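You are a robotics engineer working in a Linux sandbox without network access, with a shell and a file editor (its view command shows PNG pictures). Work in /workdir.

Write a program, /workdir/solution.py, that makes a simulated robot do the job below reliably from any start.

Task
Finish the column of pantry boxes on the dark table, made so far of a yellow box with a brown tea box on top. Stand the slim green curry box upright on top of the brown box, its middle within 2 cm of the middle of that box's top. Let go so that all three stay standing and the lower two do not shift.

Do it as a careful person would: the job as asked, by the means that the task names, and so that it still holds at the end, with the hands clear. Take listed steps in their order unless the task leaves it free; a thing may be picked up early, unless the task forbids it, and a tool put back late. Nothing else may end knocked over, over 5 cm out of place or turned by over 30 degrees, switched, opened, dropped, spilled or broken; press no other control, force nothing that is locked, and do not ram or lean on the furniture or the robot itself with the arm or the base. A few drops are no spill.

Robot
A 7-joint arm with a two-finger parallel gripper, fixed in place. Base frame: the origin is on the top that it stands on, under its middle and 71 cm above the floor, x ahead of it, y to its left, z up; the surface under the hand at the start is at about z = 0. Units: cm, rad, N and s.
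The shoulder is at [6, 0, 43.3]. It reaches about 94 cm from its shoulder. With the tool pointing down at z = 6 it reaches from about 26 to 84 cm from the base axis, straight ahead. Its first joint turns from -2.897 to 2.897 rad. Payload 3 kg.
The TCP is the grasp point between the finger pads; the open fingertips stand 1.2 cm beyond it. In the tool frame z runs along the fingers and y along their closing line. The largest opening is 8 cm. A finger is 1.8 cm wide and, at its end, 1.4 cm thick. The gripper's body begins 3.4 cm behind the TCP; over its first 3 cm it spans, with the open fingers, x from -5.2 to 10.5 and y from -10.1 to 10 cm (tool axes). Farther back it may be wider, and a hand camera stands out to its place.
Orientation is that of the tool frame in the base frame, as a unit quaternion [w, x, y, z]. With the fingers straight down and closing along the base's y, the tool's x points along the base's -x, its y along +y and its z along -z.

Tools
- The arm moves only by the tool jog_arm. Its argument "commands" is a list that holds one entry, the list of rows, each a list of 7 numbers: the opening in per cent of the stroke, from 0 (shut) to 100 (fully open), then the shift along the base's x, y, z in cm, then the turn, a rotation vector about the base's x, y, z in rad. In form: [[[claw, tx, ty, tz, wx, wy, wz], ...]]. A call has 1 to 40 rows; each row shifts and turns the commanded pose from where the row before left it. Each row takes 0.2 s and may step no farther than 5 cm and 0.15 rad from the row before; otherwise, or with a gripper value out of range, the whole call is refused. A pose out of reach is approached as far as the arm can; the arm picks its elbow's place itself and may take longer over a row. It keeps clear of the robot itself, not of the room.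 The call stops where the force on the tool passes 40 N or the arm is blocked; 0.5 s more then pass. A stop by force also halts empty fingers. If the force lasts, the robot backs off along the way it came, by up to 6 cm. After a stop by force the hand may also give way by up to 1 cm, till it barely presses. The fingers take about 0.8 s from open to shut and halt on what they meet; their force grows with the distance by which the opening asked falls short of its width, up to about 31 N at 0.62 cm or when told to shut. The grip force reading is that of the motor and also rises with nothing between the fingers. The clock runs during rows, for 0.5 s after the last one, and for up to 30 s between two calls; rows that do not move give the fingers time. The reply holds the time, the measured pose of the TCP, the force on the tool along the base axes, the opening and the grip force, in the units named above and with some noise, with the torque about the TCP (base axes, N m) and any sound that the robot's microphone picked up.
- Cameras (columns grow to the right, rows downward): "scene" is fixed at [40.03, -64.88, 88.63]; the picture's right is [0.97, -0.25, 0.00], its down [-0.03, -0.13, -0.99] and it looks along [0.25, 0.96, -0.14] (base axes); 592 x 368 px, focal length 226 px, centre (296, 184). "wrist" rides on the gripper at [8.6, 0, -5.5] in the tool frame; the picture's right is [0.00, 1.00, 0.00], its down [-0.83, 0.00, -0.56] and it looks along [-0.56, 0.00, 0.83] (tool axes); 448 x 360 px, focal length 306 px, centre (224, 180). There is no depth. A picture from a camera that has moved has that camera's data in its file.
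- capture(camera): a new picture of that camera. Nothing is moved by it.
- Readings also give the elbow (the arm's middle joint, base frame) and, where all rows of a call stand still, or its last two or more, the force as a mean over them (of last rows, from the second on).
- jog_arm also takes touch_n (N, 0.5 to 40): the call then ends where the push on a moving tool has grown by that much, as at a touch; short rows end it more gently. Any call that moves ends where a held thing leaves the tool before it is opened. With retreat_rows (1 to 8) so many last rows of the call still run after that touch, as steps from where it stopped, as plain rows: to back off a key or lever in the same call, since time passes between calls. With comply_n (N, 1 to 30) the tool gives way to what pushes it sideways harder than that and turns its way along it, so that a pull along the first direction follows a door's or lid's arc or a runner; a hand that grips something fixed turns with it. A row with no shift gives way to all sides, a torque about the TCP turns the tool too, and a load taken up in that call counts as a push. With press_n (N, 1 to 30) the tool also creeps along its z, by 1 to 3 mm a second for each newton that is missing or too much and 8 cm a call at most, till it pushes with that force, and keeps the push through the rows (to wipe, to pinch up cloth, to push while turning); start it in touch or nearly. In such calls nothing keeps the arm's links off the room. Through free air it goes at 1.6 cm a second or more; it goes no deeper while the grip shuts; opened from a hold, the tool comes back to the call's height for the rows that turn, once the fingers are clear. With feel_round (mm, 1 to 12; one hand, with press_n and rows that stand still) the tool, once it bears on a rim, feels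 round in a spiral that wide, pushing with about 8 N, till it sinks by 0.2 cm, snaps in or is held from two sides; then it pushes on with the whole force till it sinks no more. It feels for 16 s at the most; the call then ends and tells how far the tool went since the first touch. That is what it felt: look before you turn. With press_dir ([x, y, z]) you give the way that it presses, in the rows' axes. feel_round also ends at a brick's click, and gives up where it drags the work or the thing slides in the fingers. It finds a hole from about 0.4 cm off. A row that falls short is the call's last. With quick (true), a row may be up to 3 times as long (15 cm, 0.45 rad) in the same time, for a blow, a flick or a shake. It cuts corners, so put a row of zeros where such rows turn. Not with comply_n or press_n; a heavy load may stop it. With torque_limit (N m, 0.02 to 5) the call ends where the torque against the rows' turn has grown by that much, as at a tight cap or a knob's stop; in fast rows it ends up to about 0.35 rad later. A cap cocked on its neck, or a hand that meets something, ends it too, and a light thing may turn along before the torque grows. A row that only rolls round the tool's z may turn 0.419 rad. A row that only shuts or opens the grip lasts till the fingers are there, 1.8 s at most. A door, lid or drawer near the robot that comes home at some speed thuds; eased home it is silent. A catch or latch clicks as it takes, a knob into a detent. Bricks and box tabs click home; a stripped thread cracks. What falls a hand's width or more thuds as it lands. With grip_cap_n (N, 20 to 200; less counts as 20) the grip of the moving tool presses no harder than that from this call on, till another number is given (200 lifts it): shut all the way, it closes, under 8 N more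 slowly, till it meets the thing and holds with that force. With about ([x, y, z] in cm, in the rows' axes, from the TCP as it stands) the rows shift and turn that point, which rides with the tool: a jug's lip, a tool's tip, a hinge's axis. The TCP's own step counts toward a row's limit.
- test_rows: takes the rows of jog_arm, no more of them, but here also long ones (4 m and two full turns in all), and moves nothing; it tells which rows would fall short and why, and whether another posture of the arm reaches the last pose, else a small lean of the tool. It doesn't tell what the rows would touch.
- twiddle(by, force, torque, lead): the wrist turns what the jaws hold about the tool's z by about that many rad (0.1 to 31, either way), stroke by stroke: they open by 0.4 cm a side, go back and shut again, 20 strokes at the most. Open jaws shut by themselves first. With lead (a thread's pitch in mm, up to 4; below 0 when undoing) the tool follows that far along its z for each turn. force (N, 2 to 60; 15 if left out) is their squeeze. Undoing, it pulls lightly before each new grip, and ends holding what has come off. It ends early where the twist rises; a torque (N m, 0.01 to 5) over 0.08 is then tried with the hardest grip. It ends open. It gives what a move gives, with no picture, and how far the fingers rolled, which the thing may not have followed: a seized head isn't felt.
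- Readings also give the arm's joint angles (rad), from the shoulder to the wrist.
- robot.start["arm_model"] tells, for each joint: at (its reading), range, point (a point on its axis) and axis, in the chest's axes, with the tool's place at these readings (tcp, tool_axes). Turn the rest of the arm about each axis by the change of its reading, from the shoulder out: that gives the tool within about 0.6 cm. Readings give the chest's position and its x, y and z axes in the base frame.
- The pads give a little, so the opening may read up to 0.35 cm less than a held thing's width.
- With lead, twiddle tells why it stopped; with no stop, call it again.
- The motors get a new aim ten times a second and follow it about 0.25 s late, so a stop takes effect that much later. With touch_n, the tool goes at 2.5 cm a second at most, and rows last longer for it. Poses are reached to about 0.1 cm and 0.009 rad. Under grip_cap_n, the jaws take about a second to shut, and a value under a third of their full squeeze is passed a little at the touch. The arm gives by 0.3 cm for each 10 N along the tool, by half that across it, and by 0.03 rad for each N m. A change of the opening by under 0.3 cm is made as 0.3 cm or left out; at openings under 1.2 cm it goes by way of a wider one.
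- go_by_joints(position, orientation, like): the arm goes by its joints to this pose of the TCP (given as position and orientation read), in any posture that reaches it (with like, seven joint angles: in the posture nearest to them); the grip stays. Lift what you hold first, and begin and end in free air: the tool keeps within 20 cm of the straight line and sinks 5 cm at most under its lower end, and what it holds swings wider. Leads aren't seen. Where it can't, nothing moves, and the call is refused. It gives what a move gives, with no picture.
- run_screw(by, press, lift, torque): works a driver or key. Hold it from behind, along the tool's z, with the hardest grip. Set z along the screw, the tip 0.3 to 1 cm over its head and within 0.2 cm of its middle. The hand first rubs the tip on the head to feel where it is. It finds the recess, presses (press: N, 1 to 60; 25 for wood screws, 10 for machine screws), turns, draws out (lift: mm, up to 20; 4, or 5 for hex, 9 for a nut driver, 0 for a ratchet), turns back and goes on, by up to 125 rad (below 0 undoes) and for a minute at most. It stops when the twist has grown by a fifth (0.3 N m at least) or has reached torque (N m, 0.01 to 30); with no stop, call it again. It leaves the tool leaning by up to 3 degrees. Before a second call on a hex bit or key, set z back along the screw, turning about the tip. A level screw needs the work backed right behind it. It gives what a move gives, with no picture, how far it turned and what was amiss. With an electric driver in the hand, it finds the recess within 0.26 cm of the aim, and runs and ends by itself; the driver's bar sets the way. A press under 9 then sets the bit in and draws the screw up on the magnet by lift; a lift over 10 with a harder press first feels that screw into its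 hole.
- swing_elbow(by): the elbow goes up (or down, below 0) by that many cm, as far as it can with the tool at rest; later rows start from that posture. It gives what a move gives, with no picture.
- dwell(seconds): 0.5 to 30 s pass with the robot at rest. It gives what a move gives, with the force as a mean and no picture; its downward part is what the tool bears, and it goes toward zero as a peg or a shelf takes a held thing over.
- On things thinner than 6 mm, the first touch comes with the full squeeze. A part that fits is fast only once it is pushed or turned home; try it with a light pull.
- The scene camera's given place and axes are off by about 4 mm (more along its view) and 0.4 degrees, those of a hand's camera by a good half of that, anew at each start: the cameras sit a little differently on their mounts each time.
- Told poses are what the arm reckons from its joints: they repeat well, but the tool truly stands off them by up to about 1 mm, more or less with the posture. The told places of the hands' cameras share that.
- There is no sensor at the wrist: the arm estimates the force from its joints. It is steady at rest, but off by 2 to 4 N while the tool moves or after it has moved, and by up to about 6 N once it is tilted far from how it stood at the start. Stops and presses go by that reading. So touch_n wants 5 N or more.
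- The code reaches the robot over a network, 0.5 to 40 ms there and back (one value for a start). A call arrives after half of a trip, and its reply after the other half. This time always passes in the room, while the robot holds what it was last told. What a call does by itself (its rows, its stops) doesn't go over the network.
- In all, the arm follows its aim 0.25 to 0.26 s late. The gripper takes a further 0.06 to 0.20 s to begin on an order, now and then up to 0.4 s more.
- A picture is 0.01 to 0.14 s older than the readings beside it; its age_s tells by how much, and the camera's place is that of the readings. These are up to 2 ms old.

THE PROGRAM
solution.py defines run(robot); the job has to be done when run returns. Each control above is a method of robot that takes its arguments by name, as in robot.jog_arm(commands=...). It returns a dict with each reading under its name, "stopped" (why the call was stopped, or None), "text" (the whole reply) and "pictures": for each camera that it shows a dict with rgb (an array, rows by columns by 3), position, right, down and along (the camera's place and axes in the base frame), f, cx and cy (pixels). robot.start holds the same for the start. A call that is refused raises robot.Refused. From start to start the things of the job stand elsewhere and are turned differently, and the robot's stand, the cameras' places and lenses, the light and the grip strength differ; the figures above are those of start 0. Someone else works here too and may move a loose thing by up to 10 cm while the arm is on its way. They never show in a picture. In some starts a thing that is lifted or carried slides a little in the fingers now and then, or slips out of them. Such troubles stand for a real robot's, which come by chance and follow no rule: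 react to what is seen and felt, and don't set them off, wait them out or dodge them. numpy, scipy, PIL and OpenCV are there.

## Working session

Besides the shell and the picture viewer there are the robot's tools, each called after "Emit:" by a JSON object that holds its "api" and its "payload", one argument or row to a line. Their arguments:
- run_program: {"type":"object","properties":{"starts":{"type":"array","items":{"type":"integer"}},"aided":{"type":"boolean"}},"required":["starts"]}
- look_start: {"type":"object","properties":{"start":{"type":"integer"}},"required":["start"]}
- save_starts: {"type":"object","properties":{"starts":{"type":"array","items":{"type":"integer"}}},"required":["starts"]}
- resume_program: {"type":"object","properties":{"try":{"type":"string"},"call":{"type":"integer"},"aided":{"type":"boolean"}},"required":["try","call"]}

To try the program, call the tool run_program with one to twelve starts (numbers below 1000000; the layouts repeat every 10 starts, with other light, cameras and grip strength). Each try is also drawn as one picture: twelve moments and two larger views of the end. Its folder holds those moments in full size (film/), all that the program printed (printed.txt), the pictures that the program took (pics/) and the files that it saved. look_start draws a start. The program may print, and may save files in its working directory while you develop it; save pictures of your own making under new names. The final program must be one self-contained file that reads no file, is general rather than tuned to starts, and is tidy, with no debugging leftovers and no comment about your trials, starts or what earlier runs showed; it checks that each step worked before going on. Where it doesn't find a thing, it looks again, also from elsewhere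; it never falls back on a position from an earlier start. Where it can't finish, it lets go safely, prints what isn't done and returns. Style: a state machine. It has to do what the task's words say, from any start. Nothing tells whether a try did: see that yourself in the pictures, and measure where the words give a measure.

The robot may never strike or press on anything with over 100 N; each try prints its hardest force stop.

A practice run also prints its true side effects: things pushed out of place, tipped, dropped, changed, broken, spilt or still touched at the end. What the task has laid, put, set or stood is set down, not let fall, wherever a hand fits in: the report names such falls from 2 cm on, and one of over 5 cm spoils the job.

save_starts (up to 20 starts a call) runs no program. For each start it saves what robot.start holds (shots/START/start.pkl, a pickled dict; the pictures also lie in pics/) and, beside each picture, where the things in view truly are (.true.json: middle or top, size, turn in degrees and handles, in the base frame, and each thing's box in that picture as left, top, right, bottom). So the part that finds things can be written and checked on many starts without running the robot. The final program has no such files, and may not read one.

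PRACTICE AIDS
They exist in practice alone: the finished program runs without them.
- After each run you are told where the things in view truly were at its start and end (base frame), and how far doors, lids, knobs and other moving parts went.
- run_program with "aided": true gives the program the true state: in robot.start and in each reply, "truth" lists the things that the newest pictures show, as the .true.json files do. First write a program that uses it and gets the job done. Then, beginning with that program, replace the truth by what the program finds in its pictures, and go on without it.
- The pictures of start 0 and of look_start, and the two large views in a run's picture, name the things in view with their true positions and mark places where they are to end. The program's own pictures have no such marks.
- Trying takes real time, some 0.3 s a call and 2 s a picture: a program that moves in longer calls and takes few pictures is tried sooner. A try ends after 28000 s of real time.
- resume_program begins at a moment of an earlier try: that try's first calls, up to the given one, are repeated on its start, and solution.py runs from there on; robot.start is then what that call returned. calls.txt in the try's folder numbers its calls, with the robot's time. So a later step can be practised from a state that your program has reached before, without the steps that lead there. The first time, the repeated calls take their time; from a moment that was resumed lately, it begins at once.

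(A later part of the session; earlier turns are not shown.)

```bash
cd /workdir; ls; wc -l src/*.py; cat src/a_base.py
```

```text
dev
mk.sh
pics
runs
shots
solution.py
src
src_v1
src_v2
start0
  338 src/a_base.py
  305 src/b_vision.py
  639 src/c_job.py
 1282 total
"""Stand the green curry box upright on the brown tea box that tops the column.

The three boxes are found by fitting models of them to the camera pictures. A state machine
(class Job) picks the curry box up, sets it down by touch and checks the outcome of each step.
Lengths are in cm and angles in rad; poses are in the base frame unless said otherwise.
"""
import functools
import itertools
from collections import Counter, namedtuple

import cv2
import numpy as np
from scipy.spatial.transform import Rotation

X, Y, Z = np.eye(3)

# Width, thickness and height of the boxes, and the levels they stand on.
CURRY = np.array([8.0, 2.8, 16.0])
TEA = np.array([7.5, 6.0, 12.0])
BARLEY = np.array([11.0, 6.0, 15.0])
TABLE = 0.0
COLUMN_TOP = TABLE + BARLEY[2] + TEA[2]
DISHES = 6.0    # height allowed for small things on the table

DOWN = np.diag([-1.0, 1.0, -1.0])
STROKE = 8.0
CAMERA_AT = np.array([8.6, 0.0, -5.5])
CAMERA_LEAN = np.radians(34.0)
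CAMERA_ALONG = np.array([-np.sin(CAMERA_LEAN), 0.0, np.cos(CAMERA_LEAN)])


class Trouble(Exception):
    """The job cannot be finished."""


class Dropped(Exception):
    """The curry box is no longer between the fingers."""


# ---------------------------------------------------------------- geometry

def turn(vector):
    return Rotation.from_rotvec(vector).as_matrix()


def turn_between(a, b):
    return Rotation.from_matrix(b @ a.T).as_rotvec()


def unit(v):
    return v / max(np.linalg.norm(v), 1e-9)


def level(v):
    return v * (1, 1, 0)


class Pose:
    """A position p and a rotation matrix R."""

    def __init__(self, p=(0, 0, 0), R=np.eye(3)):
        self.p, self.R = np.array(p, float), np.array(R, float)

    def __matmul__(self, other):
        return Pose(self.p + self.R @ other.p, self.R @ other.R)

    def inverse(self):
        return Pose(-self.R.T @ self.p, self.R.T)

    def shifted(self, by):
        return Pose(self.p + by, self.R)

    def backed(self, by):
        return self.shifted(-by * self.R[:, 2])

    def raised_to(self, z):
        return self.shifted(max(0, z - self.p[2]) * Z)

    def turned(self, spin, about):
        return Pose(about + turn(spin) @ (self.p - about), turn(spin) @ self.R)

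    def toward(self, other, share):
        return Pose(self.p + share * (other.p - self.p), turn(share * turn_between(self.R, other.R)) @ self.R)

    def to_base(self, points):
        return points @ self.R.T + self.p

    def to_local(self, points):
        return (points - self.p) @ self.R


def sweep(*poses):
    """Poses at close intervals along the straight ways from each pose to the next."""
    steps = [poses[0]]
    for a, b in zip(poses, poses[1:]):
        n = int(1 + np.linalg.norm(b.p - a.p) / 2 + np.linalg.norm(turn_between(a.R, b.R)) / 0.15)
        steps += [a.toward(b, k / n) for k in range(1, n + 1)]
    return steps


class Box:
    def __init__(self, pose, size):
        self.pose, self.half = pose, np.array(size, float) / 2

    @staticmethod
    def spanning(low, high):
        return Box(Pose(np.add(low, high) / 2), np.subtract(high, low))

    def carried_by(self, frame):
        return Box(frame @ self.pose, 2 * self.half)

    def corners(self):
        return self.pose.to_base(np.array(list(itertools.product((-1, 1), repeat=3))) * self.half)

    def skin(self, step=1.0):
        axes = [np.linspace(-h, h, int(np.ceil(2 * h / step)) + 1) for h in self.half]
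        grid = np.stack(np.meshgrid(*axes), -1).reshape(-1, 3)
        return self.pose.to_base(grid[np.isclose(np.abs(grid), self.half).any(1)])

    def distance(self, points):
        out = np.abs(self.pose.R.T @ points.T - (self.pose.p @ self.pose.R)[:, None]) - self.half[:, None]
        return np.sqrt(np.square(np.maximum(out, 0)).sum(0)) + np.minimum(out.max(0), 0)


def clearance(points, poses, obstacles):
    """Least distance from the obstacles of points that ride with the tool through these poses."""
    return min((box.carried_by(pose.inverse()).distance(points).min() for pose in poses for box in obstacles), default=np.inf)


def apart(a, b):
    """How far the corners of the curry box lie apart in two poses."""
    return np.linalg.norm(Box(a, CURRY).corners() - Box(b, CURRY).corners(), axis=1).max()


def lowest(curry):
    return Box(curry, CURRY).corners()[:, 2].min()


def resting_axes(curry):
    """Axes on the curry box, z through its uppermost face and x along that face; and its size along them."""
    up = np.argmax(np.abs(curry.R[2]))
    across, along = sorted((k for k in range(3) if k != up), key=lambda k: CURRY[k])
    x, z = np.eye(3)[along], np.eye(3)[up] * np.sign(curry.R[2, up])
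    return Pose(R=np.c_[x, np.cross(z, x), z]), CURRY[[along, across, up]]


def at_rest(curry):
    """The nearest pose in which the curry box has a face on the table."""
    axes, size = resting_axes(curry)
    x = curry.R @ axes.R[:, 0]
    return Pose(level(curry.p) + Z * (TABLE + size[2] / 2), turn(Z * np.arctan2(x[1], x[0])) @ axes.R.T)


def layer(height):
    """Everything up to that height over the table."""
    return Box.spanning((-300, -300, -100), (300, 300, TABLE + height))


# ---------------------------------------------------------------- the arm

# Points on the outside of the gripper's body, its camera and the last link, in the tool frame.
HAND = np.vstack([Box.spanning(*span).skin(1.3) for span in (
    ((-2.0, -10.3, -6.0), (2.0, 10.3, -3.4)),
    ((-2.6, -10.4, -13.0), (2.6, 10.4, -6.0)),
    ((-3.2, -6.0, -13.0), (3.2, 6.0, -7.0)),
    ((-5.3, -2.0, -9.2), (-2.0, 2.0, -4.8)),
    ((2.0, -0.8, -10.5), (8.0, 0.8, -7.2)),
    ((7.6, -1.6, -9.2), (11.4, 1.6, -5.3)),
    ((-3.5, -9.2, -16.3), (3.5, 0.0, -11.5)))]
    + [[4.4 * np.cos(a), 4.4 * np.sin(a), z] for a in np.arange(0, 6.28, 0.3) for z in np.arange(-11.3, -28, -2)])

# Balls round the elbow and forearm: how far back from the wrist, how far out along its hinge, and radius.
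FOREARM = np.array([(38, 0, 9.0), (30, 0, 6.5), (23, 0, 6.2), (17, 4.5, 5.0), (12, 7, 4.5), (6, 8.5, 4.5),
                    (0, 8, 5.2), (0, 4, 5.2), (0, -0.5, 5.2)])

# The robot's own mast, and postures that lead the forearm out from behind it.
MAST = Box.spanning((-19.5, 14, 0), (-13, 21, 110))
ROUND_THE_MAST = np.array([[0.51, -1.38, 1.14, 2.33, 0.83, 1.47, 1.76],
                           [1.40, -0.86, 0.74, 1.86, 0.48, 2.02, 1.74],
                           [1.97, -1.10, 0.37, 1.57, 0.55, 1.91, 1.61],
                           [1.22, -0.56, -0.06, 0.85, 0.55, 1.68, 1.43],
                           [0.90, -0.10, 0.20, 1.80, 0.03, 1.45, 1.10]])


def fingers(gap):
    return [Box(Pose((0, side * (gap + thick) / 2, z)), (wide, thick, long))
            for side in (-1, 1) for wide, thick, z, long in ((1.8, 1.4, 0.1, 2.2), (2.1, 2.6, -2.3, 2.6))]


@functools.cache
def finger_points(gap):
    return np.vstack([part.skin() for part in fingers(gap)])


def pointing(heading, lean=0.0):
    """Fingers down, leant about their closing line with the camera going up, then turned about the vertical."""
    return turn(heading * Z) @ turn(lean * Y) @ DOWN


def lookout(target, distance, heading, slant):
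    """The tool pose from which the wrist camera looks at the target, slanted that much from straight down."""
    R = pointing(heading, CAMERA_LEAN - slant)
    return Pose(target - R @ (CAMERA_AT + distance * CAMERA_ALONG), R)


class Arm:
    def __init__(self, robot):
        self.robot, self.reading = robot, robot.start
        self.claw = 100.0
        self.margin = 1.5   # room that plans leave round the forearm
        model, chest = robot.start["arm_model"], np.array(robot.start["chest position"])
        self.zero, self.limits = np.array(model["at"]), np.array(model["range"])
        self.points = np.array(model["point"]) + chest
        self.axes = np.array([unit(np.array(axis)) for axis in model["axis"]])
        self.tool = Pose(model["tcp"] + chest, Rotation.from_matrix(np.transpose(model["tool_axes"])).as_matrix())

    @property
    def pose(self):
        w, x, y, z = self.reading["orientation"]
        return Pose(self.reading["position"], Rotation.from_quat([x, y, z, w]).as_matrix())

    @property
    def joints(self):
        return np.array(self.reading["joint angles"])

    @property
    def gap(self):
        return self.reading["finger_gap"]

    def forward(self, joints):
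        """The tool pose, and a point and an axis for each joint."""
        p, R, points, axes = np.zeros(3), np.eye(3), [], []
        for point, axis, spin in zip(self.points, self.axes, turn(self.axes * (joints - self.zero)[:, None])):
            points.append(p + R @ point)
            axes.append(R @ axis)
            p, R = p + R @ (point - spin @ point), R @ spin
        return Pose(p, R) @ self.tool, np.array(points), np.array(axes)

    def posture(self, pose, seed, spare=0.15):
        """Joint angles near the seed that reach the pose with that much of their ranges to spare, or None."""
        low, high = self.limits[:, 0] + spare, self.limits[:, 1] - spare
        low[3] = 0.45 + spare
        joints = np.clip(seed, low, high)
        for _ in range(50):
            tool, points, axes = self.forward(joints)
            error = np.r_[(pose.p - tool.p) / 30, turn_between(tool.R, pose.R)]
            if np.linalg.norm(error) < 3e-3:
                return joints
            J = np.vstack([np.cross(axes, tool.p - points).T / 30, axes.T])
            room = np.clip(np.minimum(joints - low, high - joints) / 0.5, 0.05, 1) * (1, 1, 0.3, 1, 1, 1, 1)
            step = room * (J.T @ np.linalg.solve((J * room) @ J.T + 1e-3 * np.eye(6), error))
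            joints = np.clip(joints + step * min(1, 0.3 / np.abs(step).max()), low, high)
        return None

    def postures(self, poses, obstacles):
        """Chains of elbow-up postures through the poses, with the forearm clear of the obstacles."""
        if any(np.linalg.norm(pose.backed(21).p - self.points[0]) > 79 for pose in poses):
            return
        azimuth = np.arctan2(poses[0].p[1], poses[0].p[0])
        roll = azimuth - np.arctan2(poses[0].R[1, 1], poses[0].R[0, 1]) + np.pi / 2
        rolls = sorted(roll + 2 * np.pi * np.arange(-1, 2), key=lambda a: abs(a - self.limits[6].mean()))[:2]
        for swivel, wrist in itertools.product((0.0, -0.9, 0.9), rolls):
            chain = [np.array([azimuth - 0.8 * swivel, 0.4, swivel, 1.7, 0.0, 1.2, wrist])]
            for pose in poses:
                joints = self.posture(pose, chain[-1])
                if joints is None or self.forearm_room(joints, obstacles) < self.margin:
                    break
                # Where the wrist is nearly straight, a small move of the tool spins the forearm round.
                if abs(joints[5]) < 0.3 or len(chain) > 1 and (joints[5] * chain[-1][5] < 0 or abs(joints[4] - chain[-1][4]) > 1):
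                    break
                chain.append(joints)
            else:
                yield chain[1:]

    def keeps_clear(self, poses, obstacles):
        """Whether the forearm can be expected to stay off the obstacles from the present posture on."""
        joints = self.joints
        for pose in sweep(self.pose, *poses):
            joints = self.posture(pose, joints, 0.03)
            if joints is None or self.forearm_room(joints, obstacles) < 0.6:
                self.margin += 1.0
                return False
        return True

    def forearm_room(self, joints, obstacles):
        tool, points, axes = self.forward(joints)
        balls = np.vstack([points[5] - FOREARM[:, :1] * axes[4] + FOREARM[:, 1:2] * axes[5],
                           (points[5] + tool.backed(21).p) / 2])
        radii = np.r_[FOREARM[:, 2], 5.2]
        return min((box.distance(balls) - radii).min() for box in [MAST, layer(DISHES), *obstacles])

    def swing_is_clear(self, start, end, load, obstacles):
        """Whether the forearm and the points on the tool stay off the obstacles from one posture to another."""
        way = np.linspace(start, end, int(3 + (np.abs(end - start) * (35, 35, 25, 25, 12, 12, 5)).max()))
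        return all(clearance(load, [self.forward(joints)[0]], obstacles) > 2.0
                   and self.forearm_room(joints, obstacles) > 1.0 for joints in way)

    def rows(self, poses, step):
        rows, here = [], self.pose
        for pose in poses:
            shift, spin = pose.p - here.p, turn_between(here.R, pose.R)
            n = int(np.ceil(max(0.5, np.linalg.norm(shift) / step, np.linalg.norm(spin) / min(0.14, step / 25))))
            rows += [[self.claw, *(shift / n).tolist(), *(spin / n).tolist()]] * n
            here = pose
        return rows

    def jog(self, rows, **options):
        """True if all rows ran."""
        for first in range(0, len(rows), 40):
            self.reading = self.robot.jog_arm(commands=[rows[first:first + 40]], **options)
            if self.reading["stopped"] or "out of reach" in self.reading["text"]:
                return False
        return True

    def move(self, *poses, step=3.0, **options):
        """Go straight through the poses, step cm to a row, and come to rest."""
        return self.jog(self.rows(poses + poses[-1:], step), **options)

    def grip(self, gap):
        self.claw = float(np.clip(100 * gap / STROKE, 0, 100))
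        self.jog([[self.claw, 0, 0, 0, 0, 0, 0]] * 2)

    def swing_to(self, joints):
        """Go by the joints, in stages short enough for the way to be known."""
        start = self.joints
        n = int(np.ceil((np.abs(joints - start) / (0.5, 0.5, 0.5, 0.5, 0.5, 0.5, 1.2)).max()))
        for k in range(1, n + 1):
            like = start + (joints - start) * k / n
            tool = self.forward(like)[0]
            x, y, z, w = Rotation.from_matrix(tool.R).as_quat().tolist()
            try:
                self.reading = self.robot.go_by_joints(position=tool.p.tolist(), orientation=[w, x, y, z],
                                                       like=like.tolist())
            except self.robot.Refused:
                return False
            if self.reading["stopped"]:
                return False
        return True
```

```bash
cd /workdir; cat src/b_vision.py
```

```text
# ---------------------------------------------------------------- pictures and box models

def ramp(x, zero, one):
    return np.clip((x - zero) / (one - zero), 0, 1)


def bilinear(table, layer, u, v):
    u, v = np.clip(u, 0, table.shape[2] - 1.001), np.clip(v, 0, table.shape[1] - 1.001)
    i, j = v.astype(int), u.astype(int)
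    a, b, flat, row = v - i, u - j, table.ravel(), table.shape[2]
    k = (layer * table.shape[1] + i) * row + j
    return (1 - a) * ((1 - b) * flat[k] + b * flat[k + 1]) + a * ((1 - b) * flat[k + row] + b * flat[k + row + 1])


class Carton:
    """What a box looks like: six faces of one colour, with pale patches printed on them.

    A patch is (axis of its face, side, its span along the next axis, its span along the one after),
    in halves of the box's size. Its glossy faces may mirror the colour of a neighbour.
    """

    def __init__(self, size, colour, mirrored, prints):
        self.size, self.colour, self.mirrored = size, colour, mirrored
        faces = [(axis, side, (-1, 1), (-1, 1)) for axis in range(3) for side in (-1, 1)]
        self.quads = np.array([self.quad(*patch) for patch in faces + prints])
        self.printed = np.arange(len(self.quads)) >= len(faces)
        # For each side of a patch, the face beyond it; -1 where it runs within a face.
        middles = (self.quads + np.roll(self.quads, -1, 1)) / size
        self.beyond = np.array([[next((k for k, (axis, side, *_) in enumerate(faces)
                                       if axis != patch[0] and np.isclose(middle[axis], side)), -1) for middle in sides]
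                                for patch, sides in zip(faces + prints, middles)])

    def quad(self, axis, side, first, second):
        corners = np.zeros((4, 3))
        corners[:, axis] = side
        corners[:, (axis + 1) % 3] = np.array(first)[[0, 1, 1, 0]]
        corners[:, (axis + 2) % 3] = np.array(second)[[0, 0, 1, 1]]
        return corners[::-side] * self.size / 2


BANDS_AND_LABELS = [(0, -1, (-1, 1), (0.85, 1)), (0, 1, (-1, 1), (0.85, 1)), (2, 1, (0.85, 1), (-1, 1)),
                    (1, -1, (-0.25, 0.88), (-0.87, 0.87)), (1, -1, (-0.85, -0.4), (-0.5, 0.5))]
CURRY_BOX = Carton(CURRY, "green", None,
                   BANDS_AND_LABELS + [(1, 1, (0, 0.46), (-0.68, 0.68)), (1, 1, (-0.6, -0.18), (-1, 1))])
TEA_BOX = Carton(TEA, "brown", "yellow", BANDS_AND_LABELS + [(1, 1, (-0.08, 1), (-1, 1))])
BARLEY_BOX = Carton(BARLEY, "yellow", "brown", [])


class View:
    """One picture: its camera, how green, brown, yellow or pale each pixel is, its edges and the bare table."""

    def __init__(self, picture, hand=()):
        self.pose = Pose(picture["position"], np.transpose([picture[k] for k in ("right", "down", "along")]))
        self.f, self.centre = picture["f"], np.array([picture["cx"], picture["cy"]])
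        rgb = cv2.GaussianBlur(np.float32(picture["rgb"]) / 255, (0, 0), 0.7)
        hue, sat, val = cv2.split(cv2.cvtColor(rgb, cv2.COLOR_RGB2HSV))
        lit = ramp(val, 0.04, 0.08)
        self.colour = {"green": ramp(hue, 58, 70) * ramp(hue, 125, 108) * ramp(sat, 0.16, 0.34) * lit,
                       "brown": ramp(hue, 6, 12) * ramp(hue, 37, 32) * ramp(sat, 0.38, 0.52) * lit,
                       "yellow": ramp(hue, 34, 39) * ramp(hue, 62, 55) * ramp(sat, 0.36, 0.48) * lit}
        self.pale = ramp(val, 0.25, 0.45) * ramp(sat, 0.52, 0.4)
        self.hand = self.cover(hand)
        gx, gy = (cv2.Sobel(np.log(rgb + 0.1), cv2.CV_32F, *order) / 8 for order in ((1, 0), (0, 1)))
        self.edges = np.pad([(gx * gx).mean(2), (gx * gy).mean(2), (gy * gy).mean(2)], ((0, 0), (1, 1), (1, 1)))
        dark_and_plain = (val < 0.45) & (sat * val < 0.12) & ((gx * gx + gy * gy).mean(2) < 0.06 ** 2)
        self.bare = (cv2.erode(np.uint8(dark_and_plain), np.ones((3, 3))) > 0) & ~self.hand

    def project(self, points):
        local = self.pose.to_local(points)
        return self.centre + self.f * local[..., :2] / np.maximum(local[..., 2:], 0.5)

    def cover(self, boxes):
        """The pixels that these boxes may hide."""
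        mask = np.zeros(self.pale.shape, np.uint8)
        for box in boxes:
            points = box.skin(2.0)
            points = points[self.pose.to_local(points)[:, 2] > 1]
            if len(points) > 2:
                cv2.fillConvexPoly(mask, cv2.convexHull(self.project(points).astype(np.int32)), 1)
        return cv2.dilate(mask, np.ones((7, 7))) > 0

    def shows_near(self, colour, points):
        """Which of the points have some of that colour within a few cm of them in the picture."""
        sums, (u, v) = cv2.integral(self.colour[colour])[None], self.project(points).T
        r = 4 * self.f / np.maximum(self.pose.to_local(points)[:, 2], 5)
        return sum(a * b * bilinear(sums, 0, u + a * r, v + b * r) for a in (-1, 1) for b in (-1, 1)) > 0.15 * r * r


class Clutter:
    """Tells where other things may be: wherever no view looks through to the bare table or the curry box."""

    def __init__(self, views, curry):
        self.views = [(view, np.pad(view.bare | view.cover([Box(curry, CURRY)]), 1)) for view in views]

    def hides(self, points):
        hidden = np.ones(len(points), bool)
        for view, free in self.views:
            u, v = np.clip(view.project(points) + 1, 0, np.array(free.shape[::-1]) - 1).astype(int).T
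            hidden &= ~free[v, u]
        return hidden

    def risk(self, points):
        """A measure of how likely the points are to meet something; low ones count most."""
        height = points[:, 2] - TABLE
        return self.hides(points) @ (np.exp(-height / 2.5) + 0.03 * ramp(height, 32, 20))


class Match:
    """Scores poses of one carton in one view, by the colours inside its faces and the edges around them."""

    def __init__(self, view, carton, occluders=()):
        self.view, self.carton = view, carton
        colour, pale = view.colour[carton.colour], view.pale
        plain = colour + (1 - colour) * (np.maximum(0.8 * pale, view.colour.get(carton.mirrored, 0)) - 1)
        printed = (1 - colour) * (0.8 * pale - 0.4) - 0.8 * colour
        clear = ~(view.cover(occluders) | view.hand) | (colour > 0.5)
        layers = np.array([plain, printed - plain, np.ones_like(plain)]) * clear
        self.sums = np.array([cv2.integral(layer, sdepth=cv2.CV_64F) for layer in layers])

    def outlines(self, p, R):
        """The patches that face the camera: pose index, whether printed, corners and sides in pixels,
        and how surely each side shows as an edge."""
        quads = self.view.project(np.einsum("hij,qcj->hqci", R, self.carton.quads, optimize=True) + p[:, None, None])
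        sides = np.roll(quads, -1, 2) - quads
        facing = (quads[..., 0] * sides[..., 1] - quads[..., 1] * sides[..., 0]).sum(2) > 0
        which, patch = np.nonzero(facing)
        printed, beyond = self.carton.printed[patch], self.carton.beyond[patch]
        weights = np.where(printed[:, None], 0.7 * (beyond < 0), np.where(facing[which[:, None], beyond], 0.25, 1))
        return which, printed, quads[which, patch], sides[which, patch], weights

    def inside(self, layer, corners, sides, steps):
        """Sum of a layer within each outline, from its summed-area table."""
        t = np.linspace(0, 1, steps + 1)
        u, v = corners[..., :1] + sides[..., :1] * (t[1:] + t[:-1]) / 2, corners[..., 1:] + sides[..., 1:] * t
        layer = np.reshape(layer, (-1, 1, 1)).astype(int)
        return (bilinear(self.sums, layer, u, v[..., 1:]) - bilinear(self.sums, layer, u, v[..., :-1])).sum((1, 2))

    def along(self, corners, sides, steps, contrast=0.04):
        """How many pixels of each side lie on an edge of about that contrast or more, which runs its way."""
        t = (np.arange(steps) + 0.5) / steps
        du, dv = sides[..., :1], sides[..., 1:]
        xx, xy, yy = (bilinear(self.view.edges, k, corners[..., :1] + du * t + 0.5, corners[..., 1:] + dv * t + 0.5)
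                      for k in range(3))
        length = np.hypot(du, dv) + 1e-6
        across = np.sqrt(np.maximum(xx * dv * dv - 2 * xy * du * dv + yy * du * du, 0)) / length
        return (across / (across + contrast) * length).mean(2)

    def score(self, p, R, edge_weight=0):
        steps = 12 if edge_weight else 5
        which, printed, corners, sides, weights = self.outlines(p, R)
        total = self.inside(printed, corners, sides, steps)
        if edge_weight:
            total += edge_weight * (weights * self.along(corners, sides, steps)).sum(1)
        return np.bincount(which, total, len(p))

    def sharpness(self, p, R):
        """How exactly the outlines lie on edges; unlike the score, it gains nothing by nearness to the camera."""
        which, _, corners, sides, weights = self.outlines(p, R)
        total = np.bincount(which, (weights * self.along(corners, sides, 16, 0.3)).sum(1), len(p))
        return total * self.view.pose.to_local(p)[:, 2]

    def support(self, pose):
        """How well colours and edges bear the pose out (1 at best), and the share of the box that is in view."""
        _, printed, corners, sides, weights = self.outlines(pose.p[None], pose.R[None])
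        seen = self.inside(2, corners, sides, 12)
        area = (corners[..., 0] * sides[..., 1] - corners[..., 1] * sides[..., 0]).sum(1) / 2
        colours = self.inside(printed, corners, sides, 12).sum() / max(seen @ np.where(printed, -0.6, 1), 1)
        edges = (weights * self.along(corners, sides, 24)).sum() / max((weights * np.linalg.norm(sides, axis=2)).sum(), 1)
        return colours, edges, seen[~printed].sum() / max(area[~printed].sum(), 1)


# ---------------------------------------------------------------- finding the boxes

Sighting = namedtuple("Sighting", "pose colours edges in_view")

PLACES = np.array([(x, y) for x in range(-100, 101, 2) for y in range(-100, 101, 2) if 20 < np.hypot(x, y) < 105], float)
HALF_TURNS = [np.diag(signs) for signs in ((1, 1, 1), (-1, -1, 1), (1, -1, -1), (-1, 1, -1))]
UPRIGHT, ON_EDGE, FLAT = np.eye(3), turn(Y * np.pi / 2), turn(X * np.pi / 2)


def climb(score, start, spread, rounds=6, count=120):
    """Maximise a score by sampling ever more closely around the best tries."""
    random = np.random.default_rng(0)
    best, mean, cov = np.array(start, float), np.array(start, float), np.diag(np.square(spread))
    for _ in range(rounds):
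        tries = np.vstack([best, random.multivariate_normal(mean, cov, count)])
        elite = tries[np.argsort(-score(tries))[:count // 8]]
        cov = 0.25 * cov + 0.75 * (elite - mean).T @ (elite - mean) / len(elite)
        best, mean = elite[0], elite.mean(0)
    return best


def score_of(score, pose, edge_weight=0):
    return score(pose.p[None], pose.R[None], edge_weight)[0]


def slide_to_fit(score, pose, spread, edge_weight=0, count=120):
    """The best pose that a shift on the level and a turn about the vertical make of this one."""
    def poses(x):
        return pose.p + level(x), turn(x[:, 2:] * Z) @ pose.R
    p, R = poses(climb(lambda x: score(*poses(x), edge_weight), np.zeros(3), spread * np.array([1, 1, 0.2]), 6, count)[None])
    return Pose(p[0], R[0])


def scan(score, view, colour, z, rest, flips, places=PLACES):
    """Rough poses of a box that rests that way with its middle at height z, one for each way round."""
    places = np.c_[places, np.full(len(places), z)]
    places = places[view.shows_near(colour, places)]
    if not len(places):
        return []
    turns = turn(np.outer(np.arange(6) * np.pi / 6, Z)) @ rest
    p, R = np.repeat(places, len(turns), 0), np.tile(turns, (len(places), 1, 1))
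    best = [np.argmax(score(p, R @ flip)) for flip in flips]
    return [slide_to_fit(score, Pose(p[k], R[k] @ flip), 1.0) for k, flip in zip(best, flips)]


def column_of(tea):
    """The tea box at that pose and the barley box under it."""
    return [Box(tea, TEA), Box(tea.shifted(-Z * (TEA[2] + BARLEY[2]) / 2), BARLEY)]


def find_column(view, known=None, occluders=(), places=PLACES):
    """The best sighting of a brown box on a yellow one, or None. Its pose is the brown box's."""
    tea, barley = Match(view, TEA_BOX, occluders), Match(view, BARLEY_BOX, occluders)

    def score(p, R, edge_weight=0):
        upper, lower = tea.score(p, R, edge_weight), barley.score(p - Z * (TEA[2] + BARLEY[2]) / 2, R, edge_weight)
        return upper + lower + 2 * np.minimum(np.minimum(upper, lower), 0)

    poses = scan(score, view, "brown", COLUMN_TOP - TEA[2] / 2, UPRIGHT, HALF_TURNS[:2], places) + [known] * bool(known)
    if not poses:
        return None
    pose = max((slide_to_fit(score, pose, 0.5, 12, 200) for pose in poses), key=lambda pose: score_of(score, pose, 12))
    pose = max((slide_to_fit(tea.score, Pose(pose.p, pose.R @ flip), 0.4, 8) for flip in HALF_TURNS[:2]),
               key=lambda pose: score_of(tea.score, pose, 1))
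    return Sighting(pose, *tea.support(pose))


def find_curry(view, tea=None, known=None):
    """The best sighting of the curry box, standing or lying on the table or on the column, or None."""
    match = Match(view, CURRY_BOX, column_of(tea) if tea else ())
    if known:
        pose = slide_to_fit(match.score, slide_to_fit(match.score, known, 0.7), 0.3, 4)
        sighting = Sighting(pose, *match.support(pose))
        if sighting.colours > 0.7 and apart(pose, known) < 1:
            return sighting
    poses = []
    for rest, flips in ((UPRIGHT, HALF_TURNS[:2]), (ON_EDGE, HALF_TURNS), (FLAT, HALF_TURNS)):
        rise = np.abs(rest[2]) @ CURRY / 2
        poses += scan(match.score, view, "green", TABLE + rise, rest, flips)
        if tea:
            on_top = tea.p[:2] + np.array(list(itertools.product((-2, 0, 2), repeat=2)))
            poses += [pose for pose in scan(match.score, view, "green", COLUMN_TOP + rise, rest, flips, on_top)
                      if np.linalg.norm(level(pose.p - tea.p)) < 5]
    if not poses:
        return None
    pose = slide_to_fit(match.score, max(poses, key=lambda pose: score_of(match.score, pose)), 0.3, 4)
    return Sighting(pose, *match.support(pose))


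def find_fallen(views, tea, rough):
    """The pose of the fallen curry box, which may lie aslant on something, from several views.

    Besides its place and turn, the fit allows for a shift that is common to all the pictures.
    """
    matches = [Match(view, CURRY_BOX, column_of(tea)) for view in views]

    def fit(measure, pose, spread, tilt):
        def poses(x):
            R = turn(x[:, 2:5]) @ pose.R
            return np.c_[pose.p[:2] + x[:, :2], TABLE + np.abs(R[:, 2]) @ CURRY / 2], R

        def score(x):
            p, R = poses(x)
            return sum(measure(match, p + x[:, 5:] @ match.view.pose.R[:, :2].T, R) for match in matches)

        x = climb(score, np.zeros(7), (spread, spread, tilt, tilt, spread / 8, 0.2, 0.2), 12, 240)[None]
        p, R = poses(x)
        return score(x)[0], Pose(p[0], R[0])

    _, pose = max((fit(Match.score, Pose(rough.p, rough.R @ flip), 1.5, 0.2) for flip in HALF_TURNS), key=lambda found: found[0])
    level_score, level_pose = fit(Match.sharpness, at_rest(pose), 0.3, 0.0)
    score, pose = max((fit(Match.sharpness, pose.toward(level_pose, share), 0.2, 0.05) for share in (0, 0.5, 1)), key=lambda found: found[0])
    return pose if score > 1.05 * level_score else level_pose


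def find_held(view, tool, hold):
    """A sighting of the curry box, in the tool frame, after it may have slid or swung between the pads."""
    match = Match(view, CURRY_BOX)

    def poses(x):
        swing = turn(x[:, 3:] * Y)
        return tool.to_base(x[:, :3] + swing @ hold.p), tool.R @ swing @ hold.R

    def fit(swing):
        x = climb(lambda x: match.score(*poses(x)), np.zeros(4), (1.0, 0.3, 1.2, swing), 8, 300)
        x = climb(lambda x: match.score(*poses(x), 4), x, (0.2, 0.1, 0.3, swing / 6), 8, 200)
        p, R = poses(x[None])
        pose = Pose(p[0], R[0])
        return Sighting(tool.inverse() @ pose, *match.support(pose)), score_of(match.score, pose, 4)

    (slid, slid_score), (swung, swung_score) = fit(0.0), fit(0.25)
    return swung if swung_score > slid_score + 0.012 * abs(slid_score) else slid
```

```bash
cd /workdir; sed -n 1,330p src/c_job.py
```

```text
# ---------------------------------------------------------------- grasps and routes

# tip: where the box fills the whole stroke, the fingertip corner that goes in first (tool frame).
Grasp = namedtuple("Grasp", "on_box opening width tip", defaults=[None])
# start: the posture from which the grasp is approached; rise, end: how high a fallen box is lifted, and the
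# posture in which it then hangs over its goal; slide: how far its foot is drawn along if it is tipped up instead.
Plan = namedtuple("Plan", "grasp goal start rise end slide", defaults=[None, None, None])

CARRY_GAP = 4.5
HOVER = 5.5
TRAVEL_Z = 36.0
AIM = 1.2
ENTRY = 1.6     # how deep the fingertips go beside a box that lies flat
ROLL = 0.08     # how much the hand is rolled while the first of them goes in


def is_upright(pose):
    return pose.R[2, 2] > 0.999


def upright_at(foot, R):
    """The curry box standing on that spot, facing the way R does."""
    return Pose(foot + Z * CURRY[2] / 2, turn(Z * np.arctan2(R[1, 0], R[0, 0])))


def top_of(tea):
    return tea.p + Z * TEA[2] / 2


def way_in(tool):
    """From free air to a grasp: high over it, just short of it, and there."""
    near = tool.backed(HOVER)
    return [near.shifted(4 * Z).raised_to(TRAVEL_Z), near, tool]


def away_from(tea, pose):
    away = level(pose.p - tea.p)
    return away / max(np.linalg.norm(away), 5.0)


def upright_grasps(curry, tea):
    """Ways to take the standing box by its broad faces, best first: central, deep, clear of the column."""
    column, options = column_of(tea), []
    for heading, lean, along, depth in itertools.product((0, np.pi), np.radians([0, -15, 15, -30, 30, 45, 60, 70, 80]),
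                                                         (0, -1, 1, -2, 2, -2.8, 2.8), (2.8, 2.3, 1.8, 1.3)):
        on_box = Pose(R=turn(Z * heading)) @ Pose((along, 0, CURRY[2] / 2 - depth), pointing(0, lean))
        if lean * along < 0 or clearance(HAND, [on_box], [Box(Pose(), CURRY)]) < 0.55:
            continue
        tool = curry @ on_box
        approach = [tool, tool.backed(HOVER / 2), tool.backed(HOVER), tool.backed(HOVER).shifted(6 * Z)]
        lifted = [tool.shifted(rise * (Z + 0.15 * away_from(tea, curry))) for rise in (4, 9)]
        hand_room = clearance(HAND, approach + lifted, column)
        # The box tops mirror the lamps unless the camera looks back along the base's x.
        glare = max(0, (tool.R @ CAMERA_ALONG)[0] + 0.3)
        for opening in (8.0, 6.0, 4.6):
            room = min(hand_room, clearance(finger_points(opening), approach, column))
            cost = (2.5 * max(0, 2.0 - room) + 8 * max(0, 1.2 - room) + 2.5 * abs(lean) + 0.7 * abs(along)
                    - 1.2 * depth - 0.4 * opening + glare)
            if room > 0.4:
                options.append((cost, Grasp(on_box, opening, CURRY[1])))
    return [grasp for _, grasp in sorted(options, key=lambda option: option[0])]


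def edging(curry, grasp, outside, depth, roll):
    """The tool pose with the leading fingertip that far outside the flat box and below its top, the other raised."""
    tool = curry @ grasp.on_box
    inward, up = -np.sign(grasp.tip[1]) * tool.R[:, 1], curry.R @ resting_axes(curry)[0].R[:, 2]
    rolled = tool.turned(roll * np.cross(inward, up), tool.to_base(grasp.tip))
    return rolled.shifted((ENTRY - depth) * up - outside * inward)


def way_down(curry, grasp):
    """From free air to a grasp of the fallen box, by way of the outermost poses of edging in."""
    high, near, tool = way_in(curry @ grasp.on_box)
    if grasp.tip is None:
        return [high, near, tool]
    return [high, near, edging(curry, grasp, 0.8, 0.6, ROLL), edging(curry, grasp, -1.0, 0, ROLL), tool]


def tipping(curry, grasp, slide):
    """Tool poses that raise the flat box by its top end, as on a hinge between the pads; and where it then stands."""
    foot, hinge = -CURRY / 2 * (0, np.sign(curry.R[2, 1]), 1), grasp.tip * (1, 0, 1)
    tool, start = curry @ grasp.on_box, Pose(curry.to_base(foot), curry.R)
    end = Pose(level(start.p + slide * curry.R[:, 2]) + TABLE * Z, upright_at(start.p, curry.R).R)
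    poses = []
    for share in np.linspace(0.1, 1, 10):
        box = Pose(start.toward(end, 1 - np.cos(share * np.pi / 2)).p, start.toward(end, share).R) @ Pose(-foot)
        R = turn(np.cross(curry.R[:, 0], box.R[:, 0])) @ tool.R
        poses.append(Pose((box @ grasp.on_box).to_base(hinge) - R @ hinge, R))
    return poses, box


def can_tip(grasp):
    """Whether the flat box would hang straight from this grasp, top up."""
    return grasp.tip is not None and grasp.on_box.p[2] > 5 and -0.6 < grasp.on_box.R[2, 2] < 0


def fallen_grasps(curry, tea, clutter):
    """Ways to take the fallen box from above, each with a cost for how tight it is."""
    axes, (length, width, height) = resting_axes(curry)
    column, own = column_of(tea), [Box(Pose(), CURRY)]
    for heading, lean, along in itertools.product((0, np.pi), np.radians([-45, -30, -15, 0, 15, 30, 45, 60]),
                                                  np.array([-1, -0.5, 0, 0.5, 1]) * (length / 2 - 1.2)):
        R = turn(Z * heading) @ pointing(0, lean)
        if width < STROKE - 1:
            grasps = [Grasp(axes @ Pose((along, 0, height / 2 - depth), R), opening, width)
                      for depth in (2.8, 1.8) for opening in (8.0, 5.5)]
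        else:
            corner = np.array([-0.9 * np.sign(lean), 0, 1.2])
            on_box = axes @ Pose((along, 0, height / 2 - ENTRY) - R @ corner, R)
            grasps = [Grasp(on_box, STROKE, width, corner + side * STROKE / 2 * Y) for side in (-1, 1) if lean]
        for grasp in grasps:
            tool = curry @ grasp.on_box
            low = [tool] if grasp.tip is None else [edging(curry, grasp, 0.8, 0.6, ROLL), edging(curry, grasp, -0.6, ENTRY, 0)]
            hand = np.vstack([HAND, finger_points(grasp.opening)])
            if clearance(HAND, [grasp.on_box], own) < 0.55 or clearance(hand, low, [layer(0)]) < 0.4:
                continue
            room = clearance(hand, low + sweep(*way_down(curry, grasp)), column)
            pushed = Box(low[-1] @ grasp.on_box.inverse(), CURRY).skin()
            cost = (2.5 * max(0, 2.0 - room) + 0.3 * max(clutter.risk(pose.to_base(hand)) for pose in low)
                    + 3 * (clearance(pushed, [Pose()], column) < -0.2) - 0.2 * grasp.opening
                    + 0.5 * (axes.inverse() @ grasp.on_box).p[2] - 0.25 * height + abs(lean)
                    + (grasp.tip is not None) * max(0, tool.to_base(grasp.tip)[2] - TABLE - height + ENTRY))
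            if room > 0.7:
                yield cost, grasp


def carry_route(tool, hold, goal, tea):
    """Tool poses that take the held box up and over its goal, by the shortest way that is clear of the column."""
    above, load = (goal @ hold.inverse()).shifted(CARRY_GAP * Z), np.vstack([HAND, Box(hold, CURRY).skin(2.0)])
    start = tool.shifted(1.5 * away_from(tea, tool))
    for up, over in ((0.2, 0.5), (0.2, 0.3), (0.4, 0.3), (0.4, 0.1), (0.7, 0.1), (1.0, 0.0)):
        route = [start.shifted(up * (above.p[2] - tool.p[2]) * Z), start.toward(above, over).raised_to(above.p[2]), above]
        if clearance(load, sweep(*route), column_of(tea)) > 2.0:
            break
    return route


def beside_column(above, origin, tea):
    """A tool pose level with the one above the column, from which the held box does not hide the column's top."""
    side = above.R[:, 1] * np.copysign(9.0, (origin.p - above.p) @ above.R[:, 1])
    for back in range(0, 12, 2):
        beside = above.shifted(side - back * unit(level(above.R[:, 0])))
        ray = beside.to_local(top_of(tea)) - CAMERA_AT
        if np.arctan2(-ray[0], ray[2]) < CAMERA_LEAN + 0.15:
            break
    return beside


# ---------------------------------------------------------------- planning

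def plan_stacking(arm, curry, tea):
    """The best grasp of the standing box with which the arm can take it onto the column, or None."""
    for grasp in upright_grasps(curry, tea):
        tool, hold = curry @ grasp.on_box, grasp.on_box.inverse()
        for R in sorted((tea.R @ flip for flip in HALF_TURNS[:2]), key=lambda R: -R[:, 0] @ curry.R[:, 0]):
            goal = upright_at(top_of(tea), R)
            poses = way_in(tool) + carry_route(tool, hold, goal, tea) + [goal @ grasp.on_box]
            for chain in arm.postures(poses, column_of(tea)):
                return Plan(grasp, goal, chain[0])
    return None


class Righting:
    """Plans how to stand the fallen box on the table, or how to lay it where that can be done."""

    RISES = (DISHES + 3, DISHES + 10, DISHES + 18, COLUMN_TOP + 8)

    def __init__(self, arm, tea, clutter):
        self.arm, self.tea, self.clutter, self.column = arm, tea, clutter, column_of(tea)
        self.spots, self.standable = self.free_spots(), {}

    def free_spots(self):
        """A few places with bare table all round, near the column but with room for the hand; with their costs."""
        disc = np.array([(r * np.cos(a), r * np.sin(a), 0) for r in (2, 5, 8, 11) for a in np.arange(0, 6.28, 0.3)])
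        places = np.c_[PLACES, np.full(len(PLACES), TABLE)]
        places = places[np.abs(np.linalg.norm(level(places - self.tea.p), axis=1) - 23) < 7]
        costs = np.array([20 * self.clutter.hides(place + disc).mean() + 0.1 * abs(np.linalg.norm(place) - 62)
                          + 0.1 * np.linalg.norm(level(place - self.tea.p)) for place in places])
        spots = []
        for k in np.argsort(costs):
            if costs[k] < costs.min() + 3 and all(np.linalg.norm(places[k] - spot) > 5 for _, spot in spots):
                spots.append((costs[k] - costs.min(), places[k]))
        return spots[:6]

    def goals(self, curry, grasp, standing):
        """Poses in which the box can be left, with their costs, cheapest first."""
        rest = at_rest(Pose(R=UPRIGHT if standing else curry.R if abs(curry.R[2, 2]) < 0.7 else ON_EDGE))
        hand, options = np.vstack([HAND, finger_points(grasp.opening)]), []
        for (cost, spot), yaw in itertools.product(self.spots, np.arange(12) * np.pi / 6):
            goal = Pose(level(spot), turn(yaw * Z)) @ rest
            tool = goal @ grasp.on_box
            if clearance(hand, [tool], [layer(0)]) > 0.4 and clearance(hand, way_in(tool), self.column) > 2.5:
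                options.append((cost + 0.3 * self.clutter.risk(tool.to_base(hand))
                                + 0.5 * np.linalg.norm(turn_between(curry.R, goal.R)), goal))
        return sorted(options, key=lambda option: option[0])

    def swing(self, grasp, lifted, goal):
        """The lowest clear swing from one of the lifted postures to over the goal: its cost, rise and end."""
        tool, load = goal @ grasp.on_box, np.vstack([HAND, Box(grasp.on_box.inverse(), CURRY).skin(2.0)])
        poses = [tool.shifted(rise * Z) for rise in self.RISES[::-1]] + way_in(tool)[::-1]
        for chain in itertools.islice(self.arm.postures(poses, self.column), 2):
            for rise, start, end in zip(self.RISES, lifted, chain[len(self.RISES) - 1::-1]):
                if self.arm.swing_is_clear(start, end, load, self.column + [layer(DISHES - 2)]):
                    yield 0.12 * rise + 0.4 * np.abs(end - start).max(), rise, end
                    break

    def can_stand_from(self, curry):
        key = tuple(np.round(np.r_[curry.p, curry.R[:, 2]], 1))
        if key not in self.standable:
            self.standable[key] = self.plan(curry, None) is not None
        return self.standable[key]

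    def tipping_plans(self, curry, grasp, bound):
        """Plans that tip the box up where it lies, with their costs. Only over bare table may its foot be drawn along."""
        hand = np.vstack([HAND, finger_points(STROKE)])
        for slide in (0, 7, 14) if apart(curry, at_rest(curry)) < 0.1 else (0,) if curry.R[2, 2] > -0.02 else ():
            poses, goal = tipping(curry, grasp, slide)
            poses += way_in(poses[-1])[1::-1]
            room = min(clearance(hand, sweep(*poses), self.column) - 1, clearance(Box(goal, CURRY).skin(), [Pose()], self.column) - 2)
            around = Box(goal.shifted(-7 * Z), (CURRY[0], CURRY[1] + 3, 1)).skin()
            cost = 2.5 * max(0, 2.0 - room) + 12 * self.clutter.hides(around).mean() + 0.02 * slide
            if room > 0.7 and cost < bound:
                chain = next(self.arm.postures(way_down(curry, grasp) + poses, self.column), None)
                if chain and plan_stacking(self.arm, goal, self.tea):
                    bound = cost
                    yield cost, Plan(grasp, goal, chain[0], slide=slide)

    def carrying_plans(self, curry, grasp, standing, bound):
        """Plans that lift the box and stand or lay it elsewhere, with their costs, till these pass the bound."""
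        lifted = [(curry @ grasp.on_box).shifted(rise * Z) for rise in self.RISES]
        chain = next(self.arm.postures(way_down(curry, grasp) + lifted, self.column), None)
        for goal_cost, goal in self.goals(curry, grasp, standing) if chain else []:
            if goal_cost + 2.5 > bound:
                break
            for swing_cost, rise, end in self.swing(grasp, chain[-len(lifted):], goal):
                if goal_cost + swing_cost < bound and (standing or self.can_stand_from(goal)):
                    bound = goal_cost + swing_cost
                    yield bound, Plan(grasp, goal, chain[0], rise, end)

    def plan(self, curry, lay_cost):
        """The cheapest plan, or None. Without a cost for laying the box down first, any good plan that stands it."""
        options = []
        for cost, grasp in fallen_grasps(curry, self.tea, self.clutter):
            height, pointing_up = grasp.on_box.p[2], grasp.on_box.R[2, 2]
            if can_tip(grasp):
                options.append((cost, grasp, True))
            elif grasp.tip is None and pointing_up < 0.1 and height > 0:
                options.append((cost + 3 * (1 + pointing_up), grasp, True))
            if lay_cost:
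                options.append((cost + lay_cost + 0.2 * abs(height), grasp, False))
        bound, best = np.inf if lay_cost else 6.0, None
        for grasp_cost, grasp, standing in sorted(options, key=lambda option: option[0]):
            if grasp_cost > bound:
                break
            tipped = standing and can_tip(grasp)
            for cost, plan in (self.tipping_plans(curry, grasp, bound - grasp_cost) if tipped
                               else self.carrying_plans(curry, grasp, standing, bound - grasp_cost)):
                bound, best = grasp_cost + cost, plan
                if not lay_cost:
                    return best
        return best


# ---------------------------------------------------------------- the job

def is_curry(seen):
    return seen is not None and seen.colours > 0.5 and seen.in_view > 0.2


def is_column(seen):
    return seen is not None and seen.in_view > 0.2 and seen.colours > (0.15 if seen.edges > 0.7 else 0.4)


class Job:
    """The state machine: each state is a method that does one step, checks it and returns the next state."""

    MOST_VISITS = 20

    def __init__(self, robot):
        self.robot, self.arm = robot, Arm(robot)
        self.tea = self.curry = None    # where the two boxes were last seen
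        self.clutter = None             # where other things may be, once the curry box has fallen
        self.plan = None                # how the curry box is taken, and where it goes
        self.hold = None                # its pose in the tool frame, while it is held
        self.visits = Counter()

    def run(self):
        state = self.survey
        while state:
            self.visits[state.__name__] += 1
            try:
                if self.visits[state.__name__] > self.MOST_VISITS:
                    raise Trouble(f"the step '{state.__name__}' keeps failing")
                state = state()
            except Dropped:
                print("The curry box slipped out of the fingers.")
                state = self.back_off
            except (Trouble, self.robot.Refused) as trouble:
                print(f"Not done: the curry box is not standing on the column, because {trouble}.")
                state = self.let_go()

    # ---- states

    def survey(self):
        """Look over the table till the column and the curry box have both been seen well."""
        spots, self.curry = self.likely_spots(), None
        for attempt in range(16):
            if not spots:
                break
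            if not self.look_at(spots.pop(0), 52, np.pi, 0.3, attempt // 2):
                continue
            view = self.view()
            column = find_column(view, self.tea)
            if is_column(column) and column.in_view > 0.8:
                self.tea = column.pose
            curry = find_curry(view, column.pose if is_column(column) else self.tea)
            if is_curry(curry) and curry.in_view > 0.8:
                self.curry = curry.pose
            if self.tea and self.curry:
                return self.inspect if self.visits["back_off"] or not is_upright(self.curry) else self.approach
            if attempt < 6:
                spots = [seen.pose.p for seen, wanted in ((column, is_column(column) and not self.tea),
                                                          (curry, is_curry(curry) and not self.curry)) if wanted] + spots
        raise Trouble("the curry box cannot be found" if self.tea else "the column cannot be found")

    def inspect(self):
        """Look at a box that has fallen from more sides, to see how it lies and what is around it."""
```

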